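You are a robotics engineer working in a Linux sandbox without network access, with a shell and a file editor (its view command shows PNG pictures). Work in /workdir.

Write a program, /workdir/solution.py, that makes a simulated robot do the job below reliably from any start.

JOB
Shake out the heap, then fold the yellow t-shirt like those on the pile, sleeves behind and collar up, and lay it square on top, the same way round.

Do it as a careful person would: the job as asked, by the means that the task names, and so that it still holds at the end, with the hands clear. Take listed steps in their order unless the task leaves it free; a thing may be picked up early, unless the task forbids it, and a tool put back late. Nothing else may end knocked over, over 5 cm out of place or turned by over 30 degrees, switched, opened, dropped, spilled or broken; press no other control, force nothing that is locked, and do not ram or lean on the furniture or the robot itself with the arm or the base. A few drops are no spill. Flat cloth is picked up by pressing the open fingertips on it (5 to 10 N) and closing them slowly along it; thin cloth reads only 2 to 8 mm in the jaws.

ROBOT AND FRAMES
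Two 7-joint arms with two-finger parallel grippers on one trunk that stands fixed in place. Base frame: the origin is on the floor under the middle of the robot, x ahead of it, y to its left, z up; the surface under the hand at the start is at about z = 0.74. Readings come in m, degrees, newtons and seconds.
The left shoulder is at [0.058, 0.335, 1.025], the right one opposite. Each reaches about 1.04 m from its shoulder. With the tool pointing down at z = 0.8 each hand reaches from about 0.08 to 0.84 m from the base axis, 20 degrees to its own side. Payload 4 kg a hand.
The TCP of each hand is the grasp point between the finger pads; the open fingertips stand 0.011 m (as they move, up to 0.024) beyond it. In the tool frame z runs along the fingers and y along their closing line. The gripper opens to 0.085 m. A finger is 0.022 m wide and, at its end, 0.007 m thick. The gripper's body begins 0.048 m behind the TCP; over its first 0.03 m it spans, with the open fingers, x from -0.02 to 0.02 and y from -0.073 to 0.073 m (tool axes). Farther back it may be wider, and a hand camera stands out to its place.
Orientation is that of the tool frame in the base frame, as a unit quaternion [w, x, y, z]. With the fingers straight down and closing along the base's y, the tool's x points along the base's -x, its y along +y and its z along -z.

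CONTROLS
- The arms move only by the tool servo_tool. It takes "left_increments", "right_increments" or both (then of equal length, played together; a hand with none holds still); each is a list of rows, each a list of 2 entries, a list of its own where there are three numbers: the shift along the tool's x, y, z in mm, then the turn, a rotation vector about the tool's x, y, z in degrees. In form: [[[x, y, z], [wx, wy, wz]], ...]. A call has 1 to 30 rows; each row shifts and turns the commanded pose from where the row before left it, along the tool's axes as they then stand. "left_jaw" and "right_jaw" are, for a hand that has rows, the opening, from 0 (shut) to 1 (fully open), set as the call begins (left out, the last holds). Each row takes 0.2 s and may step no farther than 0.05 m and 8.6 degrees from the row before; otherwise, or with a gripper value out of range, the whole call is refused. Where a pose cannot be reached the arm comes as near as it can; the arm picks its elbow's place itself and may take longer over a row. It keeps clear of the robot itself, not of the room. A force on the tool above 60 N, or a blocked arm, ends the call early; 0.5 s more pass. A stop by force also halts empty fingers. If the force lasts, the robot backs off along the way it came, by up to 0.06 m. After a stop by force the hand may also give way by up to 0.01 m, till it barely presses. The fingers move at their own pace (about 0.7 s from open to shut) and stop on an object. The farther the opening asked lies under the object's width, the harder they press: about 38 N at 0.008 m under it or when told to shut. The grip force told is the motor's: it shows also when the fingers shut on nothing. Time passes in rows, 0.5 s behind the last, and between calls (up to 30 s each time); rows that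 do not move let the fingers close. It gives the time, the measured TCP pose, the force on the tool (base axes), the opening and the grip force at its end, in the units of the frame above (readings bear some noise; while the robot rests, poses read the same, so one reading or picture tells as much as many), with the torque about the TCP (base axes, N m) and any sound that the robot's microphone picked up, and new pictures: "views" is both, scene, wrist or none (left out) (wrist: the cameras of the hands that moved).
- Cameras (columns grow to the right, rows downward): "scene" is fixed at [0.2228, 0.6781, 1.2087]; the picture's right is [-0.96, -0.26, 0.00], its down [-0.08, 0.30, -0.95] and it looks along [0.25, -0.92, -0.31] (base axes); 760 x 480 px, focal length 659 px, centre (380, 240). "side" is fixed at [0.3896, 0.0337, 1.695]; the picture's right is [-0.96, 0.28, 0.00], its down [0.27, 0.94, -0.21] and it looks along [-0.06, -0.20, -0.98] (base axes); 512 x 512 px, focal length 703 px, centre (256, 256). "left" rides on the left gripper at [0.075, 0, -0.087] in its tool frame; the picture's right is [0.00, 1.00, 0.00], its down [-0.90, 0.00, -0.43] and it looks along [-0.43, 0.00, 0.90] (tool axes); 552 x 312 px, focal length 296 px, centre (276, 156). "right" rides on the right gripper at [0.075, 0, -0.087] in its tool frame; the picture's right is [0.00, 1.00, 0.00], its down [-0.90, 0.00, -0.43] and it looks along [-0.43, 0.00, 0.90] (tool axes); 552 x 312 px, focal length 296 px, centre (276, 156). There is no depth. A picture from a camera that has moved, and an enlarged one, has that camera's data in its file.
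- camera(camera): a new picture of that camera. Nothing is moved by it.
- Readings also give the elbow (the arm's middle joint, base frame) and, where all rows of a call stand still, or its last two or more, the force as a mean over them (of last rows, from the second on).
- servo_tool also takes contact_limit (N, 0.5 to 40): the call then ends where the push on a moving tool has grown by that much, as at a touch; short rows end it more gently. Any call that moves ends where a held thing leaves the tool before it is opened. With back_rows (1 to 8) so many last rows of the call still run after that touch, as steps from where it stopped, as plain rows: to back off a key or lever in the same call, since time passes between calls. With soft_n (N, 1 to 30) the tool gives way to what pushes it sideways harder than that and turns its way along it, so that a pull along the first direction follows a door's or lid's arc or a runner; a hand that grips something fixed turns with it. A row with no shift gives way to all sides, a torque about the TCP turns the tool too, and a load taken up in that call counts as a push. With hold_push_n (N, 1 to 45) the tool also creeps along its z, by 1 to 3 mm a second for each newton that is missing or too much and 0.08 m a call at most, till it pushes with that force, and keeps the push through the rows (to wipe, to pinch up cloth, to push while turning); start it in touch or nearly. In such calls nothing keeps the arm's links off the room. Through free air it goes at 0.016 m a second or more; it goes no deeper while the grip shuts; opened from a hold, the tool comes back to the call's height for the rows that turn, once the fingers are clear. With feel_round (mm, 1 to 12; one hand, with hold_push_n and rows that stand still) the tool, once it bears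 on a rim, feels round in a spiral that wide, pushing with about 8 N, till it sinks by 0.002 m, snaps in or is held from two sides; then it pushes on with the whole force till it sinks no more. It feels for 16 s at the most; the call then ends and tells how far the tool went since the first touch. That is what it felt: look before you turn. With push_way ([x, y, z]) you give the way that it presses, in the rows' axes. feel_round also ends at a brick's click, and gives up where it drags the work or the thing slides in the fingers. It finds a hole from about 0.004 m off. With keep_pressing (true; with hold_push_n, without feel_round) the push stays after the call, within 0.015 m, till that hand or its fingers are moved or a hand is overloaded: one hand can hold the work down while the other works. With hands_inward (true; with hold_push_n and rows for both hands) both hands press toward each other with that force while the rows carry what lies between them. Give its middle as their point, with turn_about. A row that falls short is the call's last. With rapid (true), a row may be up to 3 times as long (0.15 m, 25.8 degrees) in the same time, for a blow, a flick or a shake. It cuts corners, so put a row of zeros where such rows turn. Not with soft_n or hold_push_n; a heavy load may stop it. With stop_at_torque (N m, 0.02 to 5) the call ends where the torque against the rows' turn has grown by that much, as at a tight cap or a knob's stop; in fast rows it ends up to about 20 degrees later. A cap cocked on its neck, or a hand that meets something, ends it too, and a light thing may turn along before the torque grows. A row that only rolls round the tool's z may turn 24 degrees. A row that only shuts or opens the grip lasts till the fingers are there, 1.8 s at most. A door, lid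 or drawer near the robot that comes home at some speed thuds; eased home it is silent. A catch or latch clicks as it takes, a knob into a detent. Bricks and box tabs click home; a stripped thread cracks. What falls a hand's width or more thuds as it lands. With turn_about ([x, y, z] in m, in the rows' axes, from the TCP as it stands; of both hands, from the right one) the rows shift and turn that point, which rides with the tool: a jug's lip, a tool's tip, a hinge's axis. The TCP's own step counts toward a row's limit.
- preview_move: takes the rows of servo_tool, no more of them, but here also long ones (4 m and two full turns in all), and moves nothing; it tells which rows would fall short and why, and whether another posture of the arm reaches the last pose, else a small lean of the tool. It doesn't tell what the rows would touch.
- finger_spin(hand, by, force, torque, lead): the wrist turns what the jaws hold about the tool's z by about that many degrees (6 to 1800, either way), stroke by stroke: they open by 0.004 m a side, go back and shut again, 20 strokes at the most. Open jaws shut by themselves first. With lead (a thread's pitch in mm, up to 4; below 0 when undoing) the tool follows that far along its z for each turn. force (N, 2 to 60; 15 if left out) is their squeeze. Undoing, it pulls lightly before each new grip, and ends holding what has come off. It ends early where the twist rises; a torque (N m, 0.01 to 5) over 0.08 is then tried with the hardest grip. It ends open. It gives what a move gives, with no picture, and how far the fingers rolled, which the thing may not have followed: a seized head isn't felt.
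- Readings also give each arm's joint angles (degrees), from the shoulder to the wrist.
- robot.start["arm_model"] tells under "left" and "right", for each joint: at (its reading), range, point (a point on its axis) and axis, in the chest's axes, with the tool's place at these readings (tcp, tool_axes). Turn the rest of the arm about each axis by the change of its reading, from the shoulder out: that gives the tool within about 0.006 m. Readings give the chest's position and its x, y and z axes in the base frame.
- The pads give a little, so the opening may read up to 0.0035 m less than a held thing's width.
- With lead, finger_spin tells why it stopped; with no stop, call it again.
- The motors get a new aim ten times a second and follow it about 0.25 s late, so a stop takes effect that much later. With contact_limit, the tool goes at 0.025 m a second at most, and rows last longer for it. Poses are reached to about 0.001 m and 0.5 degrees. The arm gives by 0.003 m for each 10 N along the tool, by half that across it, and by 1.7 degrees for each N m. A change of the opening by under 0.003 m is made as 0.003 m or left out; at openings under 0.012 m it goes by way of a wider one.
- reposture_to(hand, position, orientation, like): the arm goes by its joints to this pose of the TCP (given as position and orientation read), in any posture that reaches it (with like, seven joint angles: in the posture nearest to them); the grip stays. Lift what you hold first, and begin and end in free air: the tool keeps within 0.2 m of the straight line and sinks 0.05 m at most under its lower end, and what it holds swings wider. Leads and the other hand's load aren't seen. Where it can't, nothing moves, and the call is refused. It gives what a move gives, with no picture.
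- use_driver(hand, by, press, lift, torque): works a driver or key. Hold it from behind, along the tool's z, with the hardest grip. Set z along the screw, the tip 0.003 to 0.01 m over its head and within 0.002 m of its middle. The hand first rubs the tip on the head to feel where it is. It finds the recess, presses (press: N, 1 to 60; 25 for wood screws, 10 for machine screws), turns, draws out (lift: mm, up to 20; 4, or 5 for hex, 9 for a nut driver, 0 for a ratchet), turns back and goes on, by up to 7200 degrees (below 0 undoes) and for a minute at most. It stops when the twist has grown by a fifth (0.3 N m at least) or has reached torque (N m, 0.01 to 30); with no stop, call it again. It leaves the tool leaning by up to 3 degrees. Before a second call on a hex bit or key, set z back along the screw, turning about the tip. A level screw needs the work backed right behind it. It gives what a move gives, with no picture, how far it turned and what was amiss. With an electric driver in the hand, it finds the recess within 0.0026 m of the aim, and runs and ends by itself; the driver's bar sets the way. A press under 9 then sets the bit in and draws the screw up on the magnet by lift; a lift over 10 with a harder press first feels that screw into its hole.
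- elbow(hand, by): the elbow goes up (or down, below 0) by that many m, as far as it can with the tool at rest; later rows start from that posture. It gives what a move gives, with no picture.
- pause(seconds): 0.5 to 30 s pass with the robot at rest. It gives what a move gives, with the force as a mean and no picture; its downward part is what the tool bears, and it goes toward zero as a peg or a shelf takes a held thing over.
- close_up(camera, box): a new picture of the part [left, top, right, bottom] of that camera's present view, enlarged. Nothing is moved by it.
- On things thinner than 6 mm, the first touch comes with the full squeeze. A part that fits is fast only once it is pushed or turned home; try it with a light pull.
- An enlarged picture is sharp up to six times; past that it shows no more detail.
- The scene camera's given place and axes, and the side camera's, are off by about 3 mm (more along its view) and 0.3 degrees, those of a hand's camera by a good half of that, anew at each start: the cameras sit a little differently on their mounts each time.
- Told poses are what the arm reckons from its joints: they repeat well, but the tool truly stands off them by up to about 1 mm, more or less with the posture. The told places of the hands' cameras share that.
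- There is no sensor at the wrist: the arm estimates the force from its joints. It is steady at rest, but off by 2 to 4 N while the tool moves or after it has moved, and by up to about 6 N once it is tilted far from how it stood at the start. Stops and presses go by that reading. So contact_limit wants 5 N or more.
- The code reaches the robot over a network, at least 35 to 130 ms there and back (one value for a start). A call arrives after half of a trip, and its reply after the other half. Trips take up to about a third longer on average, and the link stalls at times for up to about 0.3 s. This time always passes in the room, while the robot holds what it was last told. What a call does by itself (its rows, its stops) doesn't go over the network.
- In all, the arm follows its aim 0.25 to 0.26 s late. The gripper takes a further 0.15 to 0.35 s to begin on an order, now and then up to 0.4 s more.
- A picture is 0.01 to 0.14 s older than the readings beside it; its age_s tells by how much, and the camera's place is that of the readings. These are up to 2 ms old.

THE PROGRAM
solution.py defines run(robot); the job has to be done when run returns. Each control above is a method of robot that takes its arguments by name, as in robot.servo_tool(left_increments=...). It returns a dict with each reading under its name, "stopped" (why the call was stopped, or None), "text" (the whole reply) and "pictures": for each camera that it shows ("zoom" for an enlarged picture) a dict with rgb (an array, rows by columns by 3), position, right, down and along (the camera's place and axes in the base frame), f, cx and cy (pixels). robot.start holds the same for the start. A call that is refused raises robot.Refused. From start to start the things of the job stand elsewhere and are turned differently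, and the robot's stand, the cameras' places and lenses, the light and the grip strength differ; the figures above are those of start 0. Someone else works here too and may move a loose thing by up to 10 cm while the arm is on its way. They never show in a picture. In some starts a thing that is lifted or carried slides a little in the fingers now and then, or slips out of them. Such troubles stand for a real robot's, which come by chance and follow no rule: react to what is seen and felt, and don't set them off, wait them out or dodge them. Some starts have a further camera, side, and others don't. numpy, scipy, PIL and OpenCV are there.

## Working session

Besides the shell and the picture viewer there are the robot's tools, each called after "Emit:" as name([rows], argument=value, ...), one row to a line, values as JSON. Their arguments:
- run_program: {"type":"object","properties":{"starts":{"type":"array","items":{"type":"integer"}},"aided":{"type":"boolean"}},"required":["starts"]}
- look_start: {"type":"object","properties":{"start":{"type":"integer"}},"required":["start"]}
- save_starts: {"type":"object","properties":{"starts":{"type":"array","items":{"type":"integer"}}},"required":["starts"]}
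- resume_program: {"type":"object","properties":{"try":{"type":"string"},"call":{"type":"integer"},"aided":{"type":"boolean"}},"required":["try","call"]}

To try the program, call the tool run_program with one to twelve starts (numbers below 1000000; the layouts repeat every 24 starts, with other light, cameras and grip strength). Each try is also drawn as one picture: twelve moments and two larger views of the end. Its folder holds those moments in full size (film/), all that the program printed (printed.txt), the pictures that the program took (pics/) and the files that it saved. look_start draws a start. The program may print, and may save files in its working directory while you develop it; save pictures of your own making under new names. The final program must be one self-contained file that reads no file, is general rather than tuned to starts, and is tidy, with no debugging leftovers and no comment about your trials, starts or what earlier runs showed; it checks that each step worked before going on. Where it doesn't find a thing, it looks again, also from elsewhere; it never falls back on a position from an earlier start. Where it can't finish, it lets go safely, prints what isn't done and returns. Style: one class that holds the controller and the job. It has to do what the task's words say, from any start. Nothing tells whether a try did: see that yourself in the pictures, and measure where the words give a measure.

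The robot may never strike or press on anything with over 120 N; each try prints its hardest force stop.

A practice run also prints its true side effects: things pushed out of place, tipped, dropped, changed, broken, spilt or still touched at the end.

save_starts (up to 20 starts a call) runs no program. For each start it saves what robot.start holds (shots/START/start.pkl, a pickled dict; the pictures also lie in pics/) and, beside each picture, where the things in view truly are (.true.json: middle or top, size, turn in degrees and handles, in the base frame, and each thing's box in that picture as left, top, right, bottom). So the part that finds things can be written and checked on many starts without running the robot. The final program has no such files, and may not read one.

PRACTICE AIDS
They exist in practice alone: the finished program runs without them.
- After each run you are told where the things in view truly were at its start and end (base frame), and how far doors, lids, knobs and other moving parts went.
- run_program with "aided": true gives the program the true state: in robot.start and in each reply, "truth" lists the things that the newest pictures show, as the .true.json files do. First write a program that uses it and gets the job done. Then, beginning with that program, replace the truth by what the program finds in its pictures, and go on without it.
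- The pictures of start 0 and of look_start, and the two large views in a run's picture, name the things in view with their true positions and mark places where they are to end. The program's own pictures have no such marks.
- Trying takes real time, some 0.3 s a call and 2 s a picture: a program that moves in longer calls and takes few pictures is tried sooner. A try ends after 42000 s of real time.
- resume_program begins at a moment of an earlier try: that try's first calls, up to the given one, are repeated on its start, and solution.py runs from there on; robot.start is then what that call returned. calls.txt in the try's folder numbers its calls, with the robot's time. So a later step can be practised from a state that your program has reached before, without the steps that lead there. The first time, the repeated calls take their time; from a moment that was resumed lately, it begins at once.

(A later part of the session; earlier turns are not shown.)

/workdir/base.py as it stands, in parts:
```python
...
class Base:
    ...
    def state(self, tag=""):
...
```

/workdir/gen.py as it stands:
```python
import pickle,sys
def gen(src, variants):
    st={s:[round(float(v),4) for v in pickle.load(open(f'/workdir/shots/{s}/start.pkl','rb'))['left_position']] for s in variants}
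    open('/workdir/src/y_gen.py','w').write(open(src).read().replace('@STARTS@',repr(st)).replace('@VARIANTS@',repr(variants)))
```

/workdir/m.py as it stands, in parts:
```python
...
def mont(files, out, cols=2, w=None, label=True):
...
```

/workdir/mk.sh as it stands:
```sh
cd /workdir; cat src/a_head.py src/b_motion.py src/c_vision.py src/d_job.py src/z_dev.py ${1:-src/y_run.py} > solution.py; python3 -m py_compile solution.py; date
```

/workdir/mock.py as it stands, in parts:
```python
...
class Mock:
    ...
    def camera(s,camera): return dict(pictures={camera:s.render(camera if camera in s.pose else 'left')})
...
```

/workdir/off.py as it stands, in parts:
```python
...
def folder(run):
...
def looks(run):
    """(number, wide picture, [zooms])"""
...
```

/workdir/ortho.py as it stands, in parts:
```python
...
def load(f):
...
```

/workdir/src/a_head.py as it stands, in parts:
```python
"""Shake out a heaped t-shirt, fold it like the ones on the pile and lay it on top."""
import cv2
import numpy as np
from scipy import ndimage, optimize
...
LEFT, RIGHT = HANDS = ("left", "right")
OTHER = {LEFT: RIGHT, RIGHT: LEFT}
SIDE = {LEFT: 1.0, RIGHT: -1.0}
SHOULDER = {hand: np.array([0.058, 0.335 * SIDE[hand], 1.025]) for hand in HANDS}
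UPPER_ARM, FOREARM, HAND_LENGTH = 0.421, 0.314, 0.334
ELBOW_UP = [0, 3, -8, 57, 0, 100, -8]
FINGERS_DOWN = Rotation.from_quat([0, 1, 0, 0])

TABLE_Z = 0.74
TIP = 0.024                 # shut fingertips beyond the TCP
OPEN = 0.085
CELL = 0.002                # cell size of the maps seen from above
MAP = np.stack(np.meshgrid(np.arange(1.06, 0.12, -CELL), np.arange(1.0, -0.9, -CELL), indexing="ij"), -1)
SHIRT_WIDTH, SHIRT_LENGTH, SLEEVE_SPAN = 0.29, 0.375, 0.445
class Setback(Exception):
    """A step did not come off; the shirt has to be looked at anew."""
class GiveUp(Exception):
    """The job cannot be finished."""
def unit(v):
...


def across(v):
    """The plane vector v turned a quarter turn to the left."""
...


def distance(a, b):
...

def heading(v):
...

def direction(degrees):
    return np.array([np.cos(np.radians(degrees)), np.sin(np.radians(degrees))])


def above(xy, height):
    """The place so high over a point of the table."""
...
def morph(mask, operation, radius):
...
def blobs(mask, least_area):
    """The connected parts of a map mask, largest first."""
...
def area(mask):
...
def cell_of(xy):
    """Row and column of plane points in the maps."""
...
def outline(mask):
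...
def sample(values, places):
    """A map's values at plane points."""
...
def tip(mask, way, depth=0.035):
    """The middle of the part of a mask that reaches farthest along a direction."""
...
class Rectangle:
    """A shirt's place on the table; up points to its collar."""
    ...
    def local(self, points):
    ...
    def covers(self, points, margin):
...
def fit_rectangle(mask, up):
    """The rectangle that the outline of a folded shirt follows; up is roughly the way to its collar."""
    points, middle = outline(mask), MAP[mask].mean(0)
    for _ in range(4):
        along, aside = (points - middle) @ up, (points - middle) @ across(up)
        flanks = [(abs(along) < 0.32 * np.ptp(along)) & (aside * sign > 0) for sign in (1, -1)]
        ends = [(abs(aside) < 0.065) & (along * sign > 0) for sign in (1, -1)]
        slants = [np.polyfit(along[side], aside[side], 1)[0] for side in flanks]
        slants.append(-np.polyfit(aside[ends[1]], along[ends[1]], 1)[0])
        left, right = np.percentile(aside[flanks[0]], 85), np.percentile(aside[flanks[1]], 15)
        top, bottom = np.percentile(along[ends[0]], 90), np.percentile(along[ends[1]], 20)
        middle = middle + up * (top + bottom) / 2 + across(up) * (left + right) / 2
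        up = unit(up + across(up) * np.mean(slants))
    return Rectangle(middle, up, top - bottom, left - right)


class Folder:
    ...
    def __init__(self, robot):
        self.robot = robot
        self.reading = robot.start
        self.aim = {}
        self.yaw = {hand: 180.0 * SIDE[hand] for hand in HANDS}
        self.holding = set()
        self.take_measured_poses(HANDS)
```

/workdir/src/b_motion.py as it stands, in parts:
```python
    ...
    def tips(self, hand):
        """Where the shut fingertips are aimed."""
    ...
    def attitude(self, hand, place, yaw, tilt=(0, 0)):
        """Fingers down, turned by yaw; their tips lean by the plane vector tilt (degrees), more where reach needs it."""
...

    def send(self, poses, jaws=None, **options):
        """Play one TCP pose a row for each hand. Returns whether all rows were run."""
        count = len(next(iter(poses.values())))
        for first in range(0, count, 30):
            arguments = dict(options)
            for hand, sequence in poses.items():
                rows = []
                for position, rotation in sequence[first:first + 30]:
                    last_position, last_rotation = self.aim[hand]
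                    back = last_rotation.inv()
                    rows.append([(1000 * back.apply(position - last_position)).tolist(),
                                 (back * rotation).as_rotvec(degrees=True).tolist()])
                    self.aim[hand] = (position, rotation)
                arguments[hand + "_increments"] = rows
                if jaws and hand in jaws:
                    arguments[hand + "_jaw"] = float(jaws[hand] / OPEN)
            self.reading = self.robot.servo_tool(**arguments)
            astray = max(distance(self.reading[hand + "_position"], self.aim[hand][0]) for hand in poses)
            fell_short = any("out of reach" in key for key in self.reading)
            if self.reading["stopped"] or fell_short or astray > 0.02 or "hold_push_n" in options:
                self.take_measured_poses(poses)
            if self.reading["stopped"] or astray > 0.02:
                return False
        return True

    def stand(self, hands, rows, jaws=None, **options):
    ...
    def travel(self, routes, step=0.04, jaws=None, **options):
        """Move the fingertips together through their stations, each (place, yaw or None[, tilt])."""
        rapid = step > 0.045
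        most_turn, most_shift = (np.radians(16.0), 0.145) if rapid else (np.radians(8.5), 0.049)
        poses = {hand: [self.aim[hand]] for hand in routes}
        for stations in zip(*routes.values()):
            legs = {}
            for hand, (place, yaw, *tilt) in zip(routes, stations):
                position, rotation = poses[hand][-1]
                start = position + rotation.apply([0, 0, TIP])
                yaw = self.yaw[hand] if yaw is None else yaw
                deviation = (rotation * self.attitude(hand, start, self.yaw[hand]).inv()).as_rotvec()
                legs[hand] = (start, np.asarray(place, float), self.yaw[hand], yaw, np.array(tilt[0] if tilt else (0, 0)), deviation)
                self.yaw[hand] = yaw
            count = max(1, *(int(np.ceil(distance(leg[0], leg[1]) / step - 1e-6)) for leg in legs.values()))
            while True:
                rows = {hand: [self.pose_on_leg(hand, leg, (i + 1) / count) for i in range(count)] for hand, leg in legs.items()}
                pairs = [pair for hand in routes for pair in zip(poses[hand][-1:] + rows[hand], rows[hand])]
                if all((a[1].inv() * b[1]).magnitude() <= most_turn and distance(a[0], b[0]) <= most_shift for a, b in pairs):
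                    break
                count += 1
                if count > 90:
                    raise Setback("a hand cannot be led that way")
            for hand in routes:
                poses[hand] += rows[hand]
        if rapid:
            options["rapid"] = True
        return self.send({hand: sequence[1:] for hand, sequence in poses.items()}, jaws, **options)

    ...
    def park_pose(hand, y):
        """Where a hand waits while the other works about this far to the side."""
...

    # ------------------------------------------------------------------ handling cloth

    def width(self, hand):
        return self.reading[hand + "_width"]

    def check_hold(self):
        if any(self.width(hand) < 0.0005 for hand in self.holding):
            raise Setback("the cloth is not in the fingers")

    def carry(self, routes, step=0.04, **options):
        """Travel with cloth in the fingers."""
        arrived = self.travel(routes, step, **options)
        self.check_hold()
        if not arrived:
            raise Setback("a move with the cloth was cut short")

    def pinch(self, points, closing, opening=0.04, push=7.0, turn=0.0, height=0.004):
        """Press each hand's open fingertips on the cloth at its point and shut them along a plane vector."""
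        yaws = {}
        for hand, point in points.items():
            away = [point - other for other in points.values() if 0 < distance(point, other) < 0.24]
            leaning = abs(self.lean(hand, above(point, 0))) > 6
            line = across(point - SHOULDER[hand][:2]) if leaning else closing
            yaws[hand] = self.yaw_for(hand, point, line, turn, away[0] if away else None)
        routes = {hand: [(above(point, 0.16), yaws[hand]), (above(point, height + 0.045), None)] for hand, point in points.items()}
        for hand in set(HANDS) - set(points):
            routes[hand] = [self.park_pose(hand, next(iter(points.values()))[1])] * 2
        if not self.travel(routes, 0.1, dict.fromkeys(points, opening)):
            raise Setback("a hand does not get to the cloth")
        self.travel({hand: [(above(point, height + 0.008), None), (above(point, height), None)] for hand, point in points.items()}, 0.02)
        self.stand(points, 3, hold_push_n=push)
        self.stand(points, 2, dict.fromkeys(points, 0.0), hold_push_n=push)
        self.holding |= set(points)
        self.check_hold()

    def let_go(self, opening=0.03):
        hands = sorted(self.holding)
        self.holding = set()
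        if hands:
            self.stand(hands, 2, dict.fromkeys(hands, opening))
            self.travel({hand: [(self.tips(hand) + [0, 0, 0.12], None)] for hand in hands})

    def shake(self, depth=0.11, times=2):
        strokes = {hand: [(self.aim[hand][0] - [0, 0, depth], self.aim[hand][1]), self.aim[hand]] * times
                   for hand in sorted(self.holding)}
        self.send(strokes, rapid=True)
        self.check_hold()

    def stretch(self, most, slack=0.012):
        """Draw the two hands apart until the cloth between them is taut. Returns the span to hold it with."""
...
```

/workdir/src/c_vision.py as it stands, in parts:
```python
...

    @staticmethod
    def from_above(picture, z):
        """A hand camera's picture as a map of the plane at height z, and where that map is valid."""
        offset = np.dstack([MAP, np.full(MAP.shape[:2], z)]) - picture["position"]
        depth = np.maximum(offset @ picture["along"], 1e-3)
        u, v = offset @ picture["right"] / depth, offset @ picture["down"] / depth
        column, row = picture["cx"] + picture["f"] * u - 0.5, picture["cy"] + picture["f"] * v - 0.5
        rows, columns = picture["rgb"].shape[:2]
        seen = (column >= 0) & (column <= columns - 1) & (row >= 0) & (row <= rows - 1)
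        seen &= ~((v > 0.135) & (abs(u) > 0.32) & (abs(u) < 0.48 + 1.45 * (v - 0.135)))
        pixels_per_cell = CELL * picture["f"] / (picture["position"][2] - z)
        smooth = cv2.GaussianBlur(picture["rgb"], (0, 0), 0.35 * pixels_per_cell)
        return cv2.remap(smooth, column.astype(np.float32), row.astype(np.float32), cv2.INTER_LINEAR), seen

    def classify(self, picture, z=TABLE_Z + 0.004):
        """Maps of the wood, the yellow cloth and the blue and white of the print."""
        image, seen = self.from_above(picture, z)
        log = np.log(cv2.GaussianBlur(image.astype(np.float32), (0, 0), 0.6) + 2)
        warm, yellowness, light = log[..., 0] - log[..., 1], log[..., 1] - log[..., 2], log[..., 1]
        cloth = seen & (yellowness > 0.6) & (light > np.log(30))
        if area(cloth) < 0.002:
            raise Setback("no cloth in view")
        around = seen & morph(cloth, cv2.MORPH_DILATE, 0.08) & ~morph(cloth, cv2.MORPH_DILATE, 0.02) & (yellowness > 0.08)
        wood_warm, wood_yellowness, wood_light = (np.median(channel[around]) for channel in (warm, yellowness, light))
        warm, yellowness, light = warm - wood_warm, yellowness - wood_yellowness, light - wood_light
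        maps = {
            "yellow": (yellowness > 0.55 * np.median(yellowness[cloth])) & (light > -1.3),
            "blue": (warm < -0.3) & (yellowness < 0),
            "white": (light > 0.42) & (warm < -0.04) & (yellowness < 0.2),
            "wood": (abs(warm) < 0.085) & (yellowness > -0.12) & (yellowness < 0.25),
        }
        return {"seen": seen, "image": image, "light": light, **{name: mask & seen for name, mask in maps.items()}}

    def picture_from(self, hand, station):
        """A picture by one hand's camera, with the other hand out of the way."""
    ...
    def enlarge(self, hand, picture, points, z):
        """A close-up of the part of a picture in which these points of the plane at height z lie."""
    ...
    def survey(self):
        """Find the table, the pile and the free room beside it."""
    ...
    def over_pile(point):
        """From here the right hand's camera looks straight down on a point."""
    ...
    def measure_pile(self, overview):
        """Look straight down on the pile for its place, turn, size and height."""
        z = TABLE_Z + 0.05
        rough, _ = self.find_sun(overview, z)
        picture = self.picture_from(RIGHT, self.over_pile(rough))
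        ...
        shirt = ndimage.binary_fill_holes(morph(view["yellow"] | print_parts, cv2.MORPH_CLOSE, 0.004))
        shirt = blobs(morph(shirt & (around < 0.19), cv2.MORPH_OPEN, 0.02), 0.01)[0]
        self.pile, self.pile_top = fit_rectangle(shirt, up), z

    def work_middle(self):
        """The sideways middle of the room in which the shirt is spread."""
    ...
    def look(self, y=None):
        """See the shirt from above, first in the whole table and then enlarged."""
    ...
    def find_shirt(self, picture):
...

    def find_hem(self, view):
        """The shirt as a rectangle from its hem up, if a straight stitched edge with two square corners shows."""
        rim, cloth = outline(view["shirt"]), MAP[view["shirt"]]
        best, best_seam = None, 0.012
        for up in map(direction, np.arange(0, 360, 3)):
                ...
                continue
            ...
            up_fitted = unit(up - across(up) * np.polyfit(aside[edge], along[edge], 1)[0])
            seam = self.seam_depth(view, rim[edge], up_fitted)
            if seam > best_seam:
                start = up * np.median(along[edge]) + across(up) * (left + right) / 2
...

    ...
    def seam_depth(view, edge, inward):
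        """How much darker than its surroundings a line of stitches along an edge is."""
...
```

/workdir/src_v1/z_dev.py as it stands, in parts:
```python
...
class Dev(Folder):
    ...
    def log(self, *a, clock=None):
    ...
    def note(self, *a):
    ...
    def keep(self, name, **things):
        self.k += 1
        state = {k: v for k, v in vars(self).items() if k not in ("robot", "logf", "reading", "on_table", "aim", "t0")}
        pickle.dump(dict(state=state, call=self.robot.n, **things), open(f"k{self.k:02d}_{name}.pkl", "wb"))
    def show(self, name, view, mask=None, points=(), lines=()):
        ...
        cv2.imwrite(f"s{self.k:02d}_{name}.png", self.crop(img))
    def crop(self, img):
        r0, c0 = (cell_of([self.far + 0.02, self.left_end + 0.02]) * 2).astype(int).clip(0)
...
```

View /workdir/v/m.png

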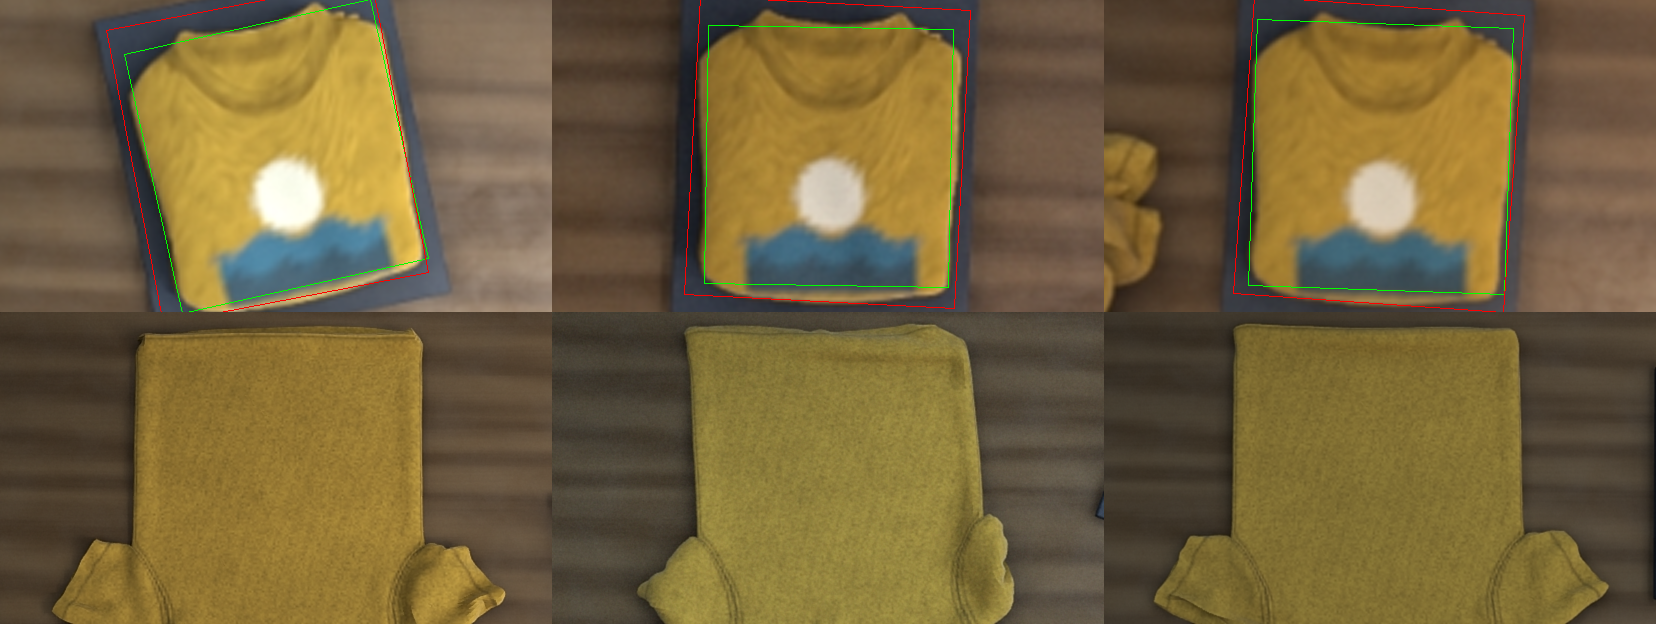

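```bash
cd /workdir && python3 - <<'E'
a=open('src/a_head.py').read()
a=a.replace('''        left, right = np.percentile(aside[flanks[0]], 85), np.percentile(aside[flanks[1]], 15)
        top, bottom = np.percentile(along[ends[0]], 90), np.percentile(along[ends[1]], 20)
''','''        left, right = np.percentile(aside[flanks[0]], 95), np.percentile(aside[flanks[1]], 5)
        top, bottom = along[ends[0]].max(), along[ends[1]].min()
''')
a=a.replace('''FINGERS_DOWN = Rotation.from_quat([0, 1, 0, 0])
''','''FINGERS_DOWN = Rotation.from_quat([0, 1, 0, 0])
HAND_BALLS = np.array([     # x, y, z in the tool's axes and radius of balls that enclose the hand and its camera
    [0, 0, 0.005, 0.018], [0, 0.03, -0.03, 0.025], [0, -0.03, -0.03, 0.025], [0, 0.038, -0.07, 0.028], [0, -0.038, -0.07, 0.028],
    [0, 0, -0.11, 0.045], [0, 0, -0.16, 0.05], [0, 0, -0.21, 0.055], [0, 0, -0.26, 0.055], [0, 0, -0.31, 0.06],
    [0.075, 0.028, -0.1, 0.03], [0.075, -0.028, -0.1, 0.03]])
''')
a=a.replace('''def direction(degrees):''','''def bearing(points):
    """How far the line between the two hands' points is turned from lying crosswise before the robot."""
    return heading(-across(points[LEFT] - points[RIGHT])) if len(points) == 2 else 0.0


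def direction(degrees):''')
a=a.replace('''        self.holding = set()
''','''        self.holding = set()
        self.twist = {}
        self.chance = np.random.default_rng(0)
''')
a=a.replace('import cv2\n','import itertools\n\nimport cv2\n')
open('src/a_head.py','w').write(a)
c=open('src/c_vision.py').read()
c=c.replace('''        shirt = blobs(morph(shirt & (around < 0.19), cv2.MORPH_OPEN, 0.02), 0.01)[0]
        self.pile, self.pile_top = fit_rectangle(shirt, up), z''','''        body = blobs(morph(shirt & (around < 0.19), cv2.MORPH_OPEN, 0.02), 0.01)[0]
        self.pile, self.pile_top = fit_rectangle(shirt & morph(body, cv2.MORPH_DILATE, 0.012), up), z''')
c=c.replace('''    def find_hem(self, view):''','''    def find_hem(self, view, laid=None):''').replace('best, best_seam = None, 0.012','best, best_seam = None, 0.035')
c=c.replace('''            seam = self.seam_depth(view, rim[edge], up_fitted)
''','''            seam = self.seam_depth(view, rim[edge], up_fitted) + (0.0 if laid is None else 0.08 * (up @ laid) ** 21)
''')
c+='''
    @staticmethod
    def find_corners(shirt):
        """The jutting corners of the outline, each as (point, outward direction, sharpness)."""
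        rim = ndimage.gaussian_filter1d(outline(shirt), 1.0, axis=0, mode="wrap")
        before, after = (np.roll(rim, shift, axis=0) - rim for shift in (11, -11))
        outward = -(before + after) / 2
        height = np.linalg.norm(outward, axis=1)
        filled = sample(ndimage.uniform_filter(shirt.astype(float), 17), rim)
        sharpness = height * (filled < 0.45)
        peaks = (sharpness == ndimage.maximum_filter1d(sharpness, 21, mode="wrap")) & (sharpness > 0.008)
        return [(rim[i], unit(outward[i]), sharpness[i]) for i in np.flatnonzero(peaks)]

    @staticmethod
    def follow(frame, before, after, kept):
        """Where a frame on the shirt has gone, judged by the part of its old outline that was left alone."""
        gap = (ndimage.distance_transform_edt(~after) - ndimage.distance_transform_edt(after) + 1) * CELL
        rim = outline(before)
        along, aside = frame.local(rim[kept(*frame.local(rim))])

        def moved(change):
            return Rectangle(frame.middle + change[:2], direction(heading(frame.up) + 300 * change[2]), frame.length, frame.width)

        def misfit(change):
            return np.r_[sample(gap, moved(change).point(along[:, None], aside[:, None])), change]

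        fit = optimize.least_squares(misfit, np.zeros(3), loss="soft_l1", f_scale=0.002, x_scale=0.01, diff_step=None,
                                     jac=lambda change: np.array([misfit(change + step) - misfit(change - step) for step in 0.001 * np.eye(3)]).T / 0.002)
        if np.median(abs(fit.fun)) > 0.005:
            raise Setback("the shirt has lost its shape")
        return moved(fit.x)
'''
open('src/c_vision.py','w').write(c)
b=open('src/b_motion.py').read()
b=b.replace('''        poses = {hand: [self.aim[hand]] for hand in routes}
        for stations in''','''        poses, yaws = {hand: [self.aim[hand]] for hand in routes}, dict(self.yaw)
        for stations in''')
b=b.replace('''                yaw = self.yaw[hand] if yaw is None else yaw
                deviation = (rotation * self.attitude(hand, start, self.yaw[hand]).inv()).as_rotvec()
                legs[hand] = (start, np.asarray(place, float), self.yaw[hand], yaw, np.array(tilt[0] if tilt else (0, 0)), deviation)
                self.yaw[hand] = yaw''','''                yaw = yaws[hand] if yaw is None else yaw
                deviation = (rotation * self.attitude(hand, start, yaws[hand]).inv()).as_rotvec()
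                legs[hand] = (start, np.asarray(place, float), yaws[hand], yaw, np.array(tilt[0] if tilt else (0, 0)), deviation)
                yaws[hand] = yaw''')
b=b.replace('''        if rapid:
            options["rapid"] = True
''','''        least = min(self.clearance(self.aim) - 0.002, 0.0)
        if any(self.clearance({**self.aim, **dict(zip(poses, row))}) < least for row in zip(*poses.values())):
            raise Setback("the arms would meet")
        self.yaw = yaws
        if rapid:
            options["rapid"] = True
''')
b=b.replace('''    def send(self''','''    @staticmethod
    def clearance(poses):
        """The gap between the two arms with their hands at these TCP poses."""
        balls = []
        for hand, (position, rotation) in poses.items():
            wrist = position + rotation.apply([0, 0, TIP - HAND_LENGTH])
            line, span = unit(wrist - SHOULDER[hand]), distance(wrist, SHOULDER[hand])
            ahead = min((UPPER_ARM ** 2 - FOREARM ** 2 + span ** 2) / (2 * span), UPPER_ARM)
            elbow = SHOULDER[hand] + line * ahead + unit([0, 0, 1] - line * line[2]) * np.sqrt(UPPER_ARM ** 2 - ahead ** 2)
            middles = np.r_[position + rotation.apply(HAND_BALLS[:, :3]), np.linspace(wrist, elbow, 6), np.linspace(elbow, SHOULDER[hand], 6)]
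            balls.append((middles, np.r_[HAND_BALLS[:, 3], np.full(12, 0.06)]))
        (first, first_radii), (second, second_radii) = balls
        return float((np.linalg.norm(first[:, None] - second, axis=-1) - first_radii[:, None] - second_radii).min())

    def send(self''')
i=b.index('    @staticmethod\n    def yaw_for'); j=b.index('    def shake(')
b=b[:i]+'''    # ------------------------------------------------------------------ handling cloth

    def width(self, hand):
        return self.reading[hand + "_width"]

    def check_hold(self):
        if any(self.width(hand) < 0.0005 for hand in self.holding):
            raise Setback("the cloth is not in the fingers")

    def stations(self, points, height, twist, tilts=None):
        """A station for each hand over its point. A pair turns with the line between its points and splays when close."""
        result = {}
        for hand, point in points.items():
            yaw, tilt = bearing(points) + twist[hand], np.array((tilts or {}).get(hand, (0, 0)), float)
            if len(points) == 2:
                inward, free = points[OTHER[hand]] - point, direction(yaw)
                splay = np.clip((0.23 - np.linalg.norm(inward)) * 160, 0, 16) * (unit(inward) @ free)
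                tilt += free * np.sign(splay) * max(abs(splay) - max(np.sign(splay) * tilt @ free, 0), 0)
            result[hand] = (above(point, height), yaw, tilt)
        return result

    def lead(self, course, step=0.04, **options):
        """Move the hands through a course of (points, height[, tilts])."""
        stations = [self.stations(points, height, self.twist, *tilts) for points, height, *tilts in course]
        arrived = self.travel({hand: [each[hand] for each in stations] for hand in stations[0]}, step, **options)
        self.check_hold()
        if not arrived:
            raise Setback("a move was cut short")

    @staticmethod
    def level_stance(hand, point, closing):
        """A closing direction near the given one, and a tilt, that reach a point with both fingertips level."""
        offset = above(point, 0) - SHOULDER[hand]
        stances = []
        for change, lean in itertools.product(range(-90, 91, 10), range(-60, 61, 3)):
            free = direction(heading(closing) + change + 90)
            fingers = np.r_[free * np.sin(np.radians(lean)), -np.cos(np.radians(lean))]
            if 0.27 < np.linalg.norm(offset - HAND_LENGTH * fingers) < 0.713:
                stances.append((abs(change) + abs(lean) + lean ** 2 / 60, heading(closing) + change, free * lean))
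        if not stances:
            raise Setback("the cloth is out of reach")
        return min(stances, key=lambda stance: stance[0])[1:]

    def plan_grips(self, points, closing, goals=None):
        """Twists and tilts for a pinch that leave the wrists room to go on to the goals, and the arms room beside each other."""
        goals = goals or points
        choices, tilts = {}, {}
        for hand, point in points.items():
            line, tilts[hand] = self.level_stance(hand, point, closing)

            def strain(twist):
                return max(abs(twist + bearing(at) - 178 * SIDE[hand] - heading(at[hand] - SHOULDER[hand][:2])) for at in (points, goals))

            twists = sorted((line - 90 - bearing(points) + 180 * k for k in range(-4, 5)), key=strain)
            choices[hand] = twists[:2 if strain(twists[1]) < 140 else 1]
        if len(points) == 1:
            return {hand: twists[0] for hand, twists in choices.items()}, tilts

        def gap(twist):
            gaps = []
            for at, height, tilt in ((points, 0.0, tilts), (points, 0.15, tilts), (goals, 0.05, None)):
                turns = {hand: (place, self.attitude(hand, place, *rest)) for hand, (place, *rest) in self.stations(at, height, twist, tilt).items()}
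                gaps.append(self.clearance({hand: (place - turn.apply([0, 0, TIP]), turn) for hand, (place, turn) in turns.items()}))
            return min(*gaps, 0.05)

        twist = max((dict(zip(choices, pair)) for pair in itertools.product(*choices.values())), key=gap)
        if gap(twist) < 0.006:
            raise Setback("the arms would meet")
        return twist, tilts

    def pinch(self, points, closing, opening, goals=None, height=0.004, push=7.0):
        """Press each hand's open fingertips on the cloth at its point and shut them along a plane vector."""
        self.twist, tilts = self.plan_grips(points, closing, goals)
        routes = {hand: [station] for hand, station in self.stations(points, height + 0.14, self.twist, tilts).items()}
        for hand in set(HANDS) - set(points):
            routes[hand] = [self.park_pose(hand, points[OTHER[hand]][1])]
        if not self.travel(routes, 0.1, dict.fromkeys(points, opening)):
            raise Setback("a hand does not get to the cloth")
        self.lead([(points, height + rise, tilts) for rise in (0.03, 0.01, 0.0)])
        self.stand(points, 3, hold_push_n=push)
        self.stand(points, 2, dict.fromkeys(points, 0.0), hold_push_n=push)
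        self.holding = set(points)
        self.check_hold()

    def let_go(self, stroke=(0, 0), opening=0.018):
        """Open the fingers, stroke the pinched bit flat along a plane vector and rise."""
        hands = sorted(self.holding)
        self.holding = set()
        if hands:
            self.stand(hands, 2, dict.fromkeys(hands, opening))
            shifts = [np.r_[stroke, 0] * share for share in (1 / 3, 2 / 3, 1) if np.any(stroke)]
            shifts += [np.r_[stroke, rise] for rise in (0.02, 0.055, 0.09)]
            self.send({hand: [(self.aim[hand][0] + shift, self.aim[hand][1]) for shift in shifts] for hand in hands})

'''+b[j:]
open('src/b_motion.py','w').write(b)
E
cat > src/d_job.py <<'E'

    # ------------------------------------------------------------------ shaking out

    @staticmethod
    def nearest_hand(*points):
        """The hand that reaches these points of the table most easily."""
        return min(HANDS, key=lambda hand: max(distance(point, SHOULDER[hand][:2]) for point in points))

    def crosswise(self, x, span):
        """Two points side by side in the middle of the working room."""
        return {hand: np.array([x, self.work_middle() + SIDE[hand] * span / 2]) for hand in HANDS}

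    def share_out(self, first, second):
        """Which hand takes which of two points, or None if the two arms cannot take them."""
        for points in sorted(({LEFT: first, RIGHT: second}, {LEFT: second, RIGHT: first}), key=lambda pair: abs(bearing(pair))):
            try:
                self.plan_grips(points, first - second, self.crosswise(0.55, distance(first, second)))
            except Setback:
                continue
            if abs(bearing(points)) < 110:
                return points
        return None

    def trail(self, point, way, side):
        """Lift the shirt by one point, shake it and lay it out in a line toward one side."""
        middle, x = self.work_middle(), self.near + 0.22
        start, end = np.array([x, middle - 0.2 * side]), np.array([x, middle + 0.22 * side])
        hand = self.nearest_hand(point, start, end)
        self.pinch({hand: point}, way, 0.035, {hand: end})
        self.lead([({hand: point}, 0.2), ({hand: (start + end) / 2}, 0.56)], 0.07)
        self.shake()
        self.lead([({hand: start}, 0.5), ({hand: end - [0, 0.04 * side]}, 0.08)], 0.06)
        self.lead([({hand: end}, 0.012)])
        self.let_go()

    def spread(self, points, most, start, end, hang, closing=None):
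        """Lift the shirt by two points, draw it taut, shake it and lay it down along x, from start to end."""
        line, middle = points[LEFT] - points[RIGHT], (points[LEFT] + points[RIGHT]) / 2
        span, turn = np.linalg.norm(line), bearing(points)
        shaking, high = np.clip(start, self.near + 0.14, 0.6), hang + 0.13
        self.pinch(points, line if closing is None else closing, self.V["spread_opening"], self.crosswise(shaking, span))
        turning = [({hand: middle + SIDE[hand] * span / 2 * direction(90 + turn * share) for hand in HANDS}, 0.3 - 0.15 * share)
                   for share in np.linspace(1, 0, 2 + int(abs(turn) / 30))]
        self.lead(turning + [(self.crosswise(shaking, span), high)], 0.07)
        span = self.stretch(max(most, span))
        self.note("span", span)
        self.lead([(self.crosswise(shaking, span), high)])
        if self.V["shake"] or most > 0.35:
            self.shake()
        drag = np.sign(end - start)
        self.lead([(self.crosswise(start, span), hang + 0.03), (self.crosswise(end - 0.09 * drag, span), 0.07)], 0.06)
        self.lead([(self.crosswise(end - 0.03 * drag, span), 0.025), (self.crosswise(end, span), 0.01)], 0.03)
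        ends = self.crosswise(end, span)
        self.let_go()
        return ends

    def spread_by_hem(self, view, shirt):
        """Take the two corners of the hem and lay the shirt out with its collar toward the robot."""
        corners = []
        for side in (1, -1):
            way = unit(side * across(shirt.up) - shirt.up)
            near_hem = view["shirt"] & (shirt.local(MAP)[0] < 0.05 - shirt.length / 2)
            corners.append(tip(near_hem, way, 0.006) + shirt.up * 0.008 - side * across(shirt.up) * 0.012)
        points = self.share_out(*corners)
        self.show("hem", view, view["shirt"], corners, [shirt.corners()])
        if points is None:
            return None
        end = self.near + 0.035 + SHIRT_LENGTH
        return self.spread(points, SHIRT_WIDTH - 0.035, end - SHIRT_LENGTH - self.V["drag"], end, SHIRT_LENGTH - 0.01)

    def spread_by_corners(self, view, held):
        """Take the two corners that lie farthest apart, but not the two that were held last."""
        corners = [(point - 0.017 * way, sharpness) for point, way, sharpness in self.find_corners(view["shirt"])
                   if not self.pile.covers(point, 0.035)]
        pairs = sorted(itertools.combinations(corners, 2), key=lambda pair: -distance(pair[0][0], pair[1][0]) - pair[0][1] - pair[1][1])
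        self.show("corners", view, view["shirt"], [c[0] for c in corners], [[pairs[0][0][0], pairs[0][1][0]]])
        for (first, _), (second, _) in pairs[:6]:
            if held and all(min(distance(point, other) for other in held.values()) < 0.06 for point in (first, second)):
                continue
            points = self.share_out(first, second) if distance(first, second) > 0.14 else None
            if points:
                closing = across(first - second) if self.V["first"] == "across" else None
                return self.spread(points, SLEEVE_SPAN + 0.02, self.near + 0.44, self.near + 0.08, 0.3, closing)
        return None

    def toss(self, view):
        """Lift the shirt by one of its outermost corners and lay it out toward the other side."""
        middle = MAP[view["shirt"]].mean(0)
        corners = sorted(self.find_corners(view["shirt"]), key=lambda corner: -distance(corner[0], middle))[:3]
        point, way, _ = corners[self.chance.integers(len(corners))]
        self.trail(point - 0.017 * way, way, -1.0 if point[1] > middle[1] else 1.0)

    def lies_flat(self, view, shirt):
        """Whether the body and the shoulders are spread out to their full size."""
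        along, aside = shirt.local(outline(view["shirt"]))
        below_top = shirt.length / 2 - along
        flanks = (along > 0.025 - shirt.length / 2) & (below_top > 0.2)
        neck = aside[below_top < 0.014]
        shoulders = [(side * aside[abs(below_top - 0.06) < 0.004]).max() for side in (1, -1)]
        self.sleeves = [(side * aside).max() for side in (1, -1)]
        self.note("flat?", shirt, abs(abs(aside[flanks]) - shirt.width / 2).max(), neck.min(), neck.max(), np.array(shoulders), np.array(self.sleeves))
        return (abs(shirt.length - SHIRT_LENGTH) < 0.025 and abs(abs(aside[flanks]) - shirt.width / 2).max() < 0.02
                and abs(neck.min() + neck.max()) < 0.04 and np.ptp(neck) < 0.17 and min(shoulders) > 0.115)

    def shake_out(self):
        """Spread the shirt until it lies flat on its face, collar toward the robot."""
        held, laid = None, None
        for _ in range(self.V["rounds"]):
            view = self.look()
            shirt = self.find_hem(view, laid)
            if shirt and shirt.up[0] < -0.9 and self.lies_flat(view, shirt):
                if area(view["blue"]) < 0.0005:
                    return view, shirt
                shirt, held = None, None
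                self.toss(view)
                continue
            laid = None
            try:
                if shirt and self.spread_by_hem(view, shirt):
                    held, laid = None, np.array([-1.0, 0.0])
                else:
                    held = self.spread_by_corners(view, held)
                    if not held:
                        self.toss(view)
            except Setback as setback:
                self.note("setback", setback)
                self.put_down()
        raise GiveUp("the shirt could not be shaken out flat")

    def put_down(self):
        """Lay whatever is still in the fingers on the table and let go."""
        self.holding = {hand for hand in self.holding if self.width(hand) > 0.0005}
        if self.holding:
            places = {hand: self.tips(hand) for hand in self.holding}
            shift = np.array([self.near + 0.25, self.work_middle()]) - np.mean(list(places.values()), axis=0)[:2]
            routes = {hand: [(np.r_[place[:2], max(place[2], TABLE_Z + 0.3)], None), (above(place[:2] + shift, 0.3), None),
                             (above(place[:2] + shift, 0.02), None)] for hand, place in places.items()}
            for hand in set(HANDS) - self.holding:
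                self.travel({hand: [(self.tips(hand) + [0, 0, 0.1], None), self.park_pose(hand, self.work_middle())]}, 0.1, {hand: OPEN})
            self.travel(routes)
            self.let_go()

    # ------------------------------------------------------------------ folding

    def turn_over(self, moves, bite, height=0.004, landing=0.012):
        """Pinch edges and lay them over a crease; moves gives each hand's (edge point, where that point is to lie)."""
        way = unit(sum(goal - edge for edge, goal in moves.values()))
        starts = {hand: edge + way * bite / 2 for hand, (edge, _) in moves.items()}
        ends = {hand: goal - way * bite for hand, (_, goal) in moves.items()}
        self.pinch(starts, way, bite, ends, height)
        radius = np.mean([distance(starts[hand], ends[hand]) for hand in moves]) / 2
        self.lead([({hand: starts[hand] + (ends[hand] - starts[hand]) * (1 - np.cos(angle)) / 2 for hand in moves},
                    height + (landing - height) * angle / np.pi + self.V["rise"] * radius * np.sin(angle))
                   for angle in np.linspace(0, np.pi, 7 + int(radius / 0.025))[1:]])
        self.let_go(way * (bite + 0.012) * self.V["stroke"])

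    def fold_side(self, view, shirt, side):
        """Fold the hem's corner and the sleeve of one side onto the back."""
        out, crease = side * across(shirt.up), self.pile.width / 2 - 0.003
        for part in self.V["order"]:
            along, aside = shirt.local(MAP)
            zone = {"h": abs(along + shirt.length / 2 - 0.018) < 0.006, "s": along > 0, "x": along < 1}[part]
            beyond = view["shirt"] & zone & (side * aside > crease + 0.016)
            if area(beyond) < 0.00004:
                continue
            edge = tip(beyond, out, 0.003)
            if part == "s":
                edge = tip(beyond & (abs(along - shirt.local(edge)[0] + self.V["cuff"]) < 0.005), out, 0.003)
            elif part == "x":
                edge = tip(beyond & (along > 0.012 - shirt.length / 2), out, 0.003)
            goal = edge - 2 * out * (side * shirt.local(edge)[1] - crease)
            self.show(f"pre_{part}", view, view["shirt"], [edge, goal], [Rectangle(shirt.middle, shirt.up, shirt.length, 2 * crease).corners()])
            bite = self.V["bite"]
            if part == "x":
                goal = goal - out * 0.02
            self.turn_over({self.nearest_hand(edge, goal): (edge, goal)}, bite, landing=0.016 if part == "s" else 0.012)
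            before, view = view, self.look()
            shirt = self.follow(shirt, before["shirt"], view["shirt"], lambda along, aside: side * aside < 0.06)
            self.note(part, shirt)
        return view, shirt

    def end_points(self, view, shirt, way, aside):
        """For each hand, the point of the outline at one end, so far to its side of the middle."""
        left = across(shirt.up) * np.sign(across(shirt.up)[1])
        offset = (MAP - shirt.middle) @ left
        return {hand: tip(view["shirt"] & (abs(offset - SIDE[hand] * aside) < 0.006), way, 0.003) for hand in HANDS}

    def fold_in_half(self, view, strip):
        """Lay the hem onto the shoulders."""
        crease = strip.length / 2 - self.pile.length + 0.008
        way = strip.up if self.V["carry"] == "S" else -strip.up
        edges = self.end_points(view, strip, way, strip.width / 2 - 0.017)
        moves = {hand: (edge, edge - 2 * strip.up * (strip.local(edge)[0] - crease)) for hand, edge in edges.items()}
        self.show("prehalf", view, view["shirt"], [p for m in moves.values() for p in m], [strip.corners()])
        self.turn_over(moves, self.V["half_bite"], 0.008, 0.022)
        view = self.look()
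        return view, fit_rectangle(view["shirt"], -strip.up if self.V["carry"] == "S" else strip.up)

    def stack(self, view, folded):
        """Lift the folded shirt by its crease and lay it on the pile, collar first."""
        pile, rise, bite = self.pile, self.pile_top - TABLE_Z, self.V["carry_bite"]
        mode = self.V["carry"]
        way = folded.up if mode in ("C2", "Y") else -folded.up
        aside = folded.width / 2 - 0.018
        edges = self.end_points(view, folded, way, aside)
        points = {hand: edge - way * bite / 2 for hand, edge in edges.items()}
        hang = np.mean([(edge - folded.middle) @ way for edge in edges.values()]) + folded.length / 2 - bite
        self.show("carry", view, view["shirt"], points.values(), [folded.corners()])

        def on_pile(along):
            return {hand: pile.point(along, SIDE[hand] * aside) for hand in HANDS}

        half = pile.length / 2
        self.pinch(points, way, bite, on_pile(half), 0.01, self.V["carry_push"])
        lifted = {hand: point - way * hang * 0.5 for hand, point in points.items()}
        if mode in ("S", "S2"):
            end = -half + bite * 0.7
            first, course = end + hang + 0.015, [(on_pile(end + 0.03), rise + 0.045), (on_pile(end), rise + 0.018)]
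        elif mode == "C2":
            end = half - (folded.length - hang)
            first, course = end - hang - 0.015, [(on_pile(end - 0.03), rise + 0.045), (on_pile(end), rise + 0.018)]
        else:
            end = half - (folded.length - hang)
            upper = end + half
            first = -half + (hang - upper) + 0.0
            course = [(on_pile(-half - 0.015), rise + upper + 0.005), (on_pile(-half + 0.4 * upper), rise + 0.8 * upper), (on_pile(end - 0.03), rise + 0.05), (on_pile(end), rise + 0.018)]
        self.lead([(lifted, hang * 0.75), (lifted, hang + rise + 0.04), (on_pile(first), hang + rise + 0.04)])
        self.robot.camera(camera="scene")
        self.lead([(on_pile(first), hang + rise + 0.005)] + course, 0.025)
        self.robot.camera(camera="scene")
        self.let_go(pile.up * (bite + 0.01) * (-1 if mode in ("S", "S2") else 1) * self.V["last_stroke"])

    def work(self):
        self.survey()
        self.note(self.near, self.far, self.right_end, self.left_end, self.pile, self.pile_top, self.work_middle())
        view, shirt = self.shake_out()
        self.keep("flat")
        for side in (-1, 1):
            view, shirt = self.fold_side(view, shirt, side)
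        self.keep("strip")
        if self.V["carry"] == "Y":
            folded = Rectangle(shirt.middle, shirt.up, shirt.length, self.pile.width)
        else:
            view, folded = self.fold_in_half(view, fit_rectangle(view["shirt"], shirt.up))
        self.note(folded)
        self.keep("half")
        self.stack(view, folded)
        picture = self.picture_from(RIGHT, self.over_pile(self.pile.middle))
        picture = self.enlarge(RIGHT, picture, Rectangle(self.pile.middle, self.pile.up, 0.26, 0.26).corners(), self.pile_top)
        self.final(picture)
E
cat > src/x_exp.py <<'E'

STARTS = @STARTS@
VARIANTS = @VARIANTS@

def run(robot):
    d = Dev(robot)
    key = min(STARTS, key=lambda s: distance(STARTS[s], robot.start["left_position"]))
    d.V = VARIANTS[key]; d.note("start", key, d.V)
    try:
        d.work()
    except Exception:
        import traceback
        d.log(traceback.format_exc()); print(traceback.format_exc()[-80:])
E
python3 - <<'E'
z=open('/workdir/src/z_dev.py').read()
z=z.replace('''"on_table", "aim", "t0")}''','''"on_table", "aim", "t0", "chance")}
        state["pile"] = vars(self.pile)''')
z=z.replace('''    def crop(self''','''    def final(self, picture):
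        img = cv2.resize(self.from_above(picture, self.pile_top + 0.005)[0][..., ::-1], None, fx=2, fy=2, interpolation=cv2.INTER_CUBIC)
        px = lambda p: (cell_of(p)[..., ::-1] * 2 + 0.5).round().astype(np.int32)
        cv2.polylines(img, [px(self.pile.corners())], True, (0, 255, 0), 1)
        cv2.imwrite("s99_end.png", cv2.getRectSubPix(img, (300, 300), tuple(map(float, px(self.pile.middle)))))
        self.log("TRUTH end", self.truths.get("yellow t-shirt"))
        self.robot.camera(camera="scene")
    def crop(self''')
open('/workdir/src/z_dev.py','w').write(z)
E
cat > g1.py <<'E'
from gen import gen
B=dict(first='along',spread_opening=0.03,shake=True,drag=0.06,rounds=6,rise=0.75,stroke=1,order='hsx',cuff=0.025,bite=0.024,half_bite=0.028,carry='S2',carry_bite=0.03,carry_push=8.0,last_stroke=1)
def V(**k): return {**B,**k}
VS={
 2:V(),
 3:V(first='across',order='shx',bite=0.02),
 4:V(carry='Y',order='s',shake=False),
 6:V(first='across',carry='Y',order='hs',shake=False),
 8:V(carry='C2',carry_bite=0.04,order='sx',cuff=0.05,rise=0.9),
 12:V(first='across',order='sx',cuff=0.05,rise=0.9,last_stroke=0),
 13:V(carry='S',bite=0.02,shake=False),
 16:V(first='across',carry='C2',carry_bite=0.045,bite=0.03),
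 18:V(carry='Y',order='s',cuff=0.05,rise=0.9,drag=0.1),
 21:V(order='shx',drag=0.1,carry_bite=0.04),
 5:V(first='across',shake=False,last_stroke=0),
 14:V(),
}
if __name__=='__main__': gen('src/x_exp.py',VS)
E
python3 g1.py; sh mk.sh src/y_gen.py; cat > t5.py <<'E'
from off import *
from m import mont
import g1
ims=[]
for s in [2,3,4,6,8,12,13,16,18,21,22,11]:
    run=f'009_start{s}'; f=folder(run); f.V=g1.B
    L=looks(run)
    for n,w,z in [L[0]]+([L[1]] if s in(13,16,21,11,6,8) else [])+([L[2]] if s in(13,16,21,8,6,18) else []):
        v=f.find_shirt(load(z[0] if len(z)==1 else w)); cs=f.find_corners(v['shirt'])
        img=cv2.resize(v['image'][...,::-1],None,fx=1,fy=1); px=lambda q:tuple(int(t) for t in S.cell_of(q)[::-1].round())
        for p,way,sh in cs: cv2.circle(img,px(p),2,(0,0,255),-1)
        got=[]
        f.spread=lambda pts,*a:(got.append(pts),pts)[1]; f.show=lambda *a:None
        f.spread_by_corners(v,None)
        if got: cv2.line(img,px(got[0]['left']),px(got[0]['right']),(255,0,0),1); cv2.circle(img,px(got[0]['left']),4,(255,255,255),1)
        ims.append(cv2.getRectSubPix(img,(230,200),tuple(map(float,px(S.MAP[v['shirt']].mean(0))))))
mont(ims,'v/m.png',6)
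E
time python3 t5.py
```

```text
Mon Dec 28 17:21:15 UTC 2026
real	0m4.575s
user	0m4.537s
sys	0m0.242s
```

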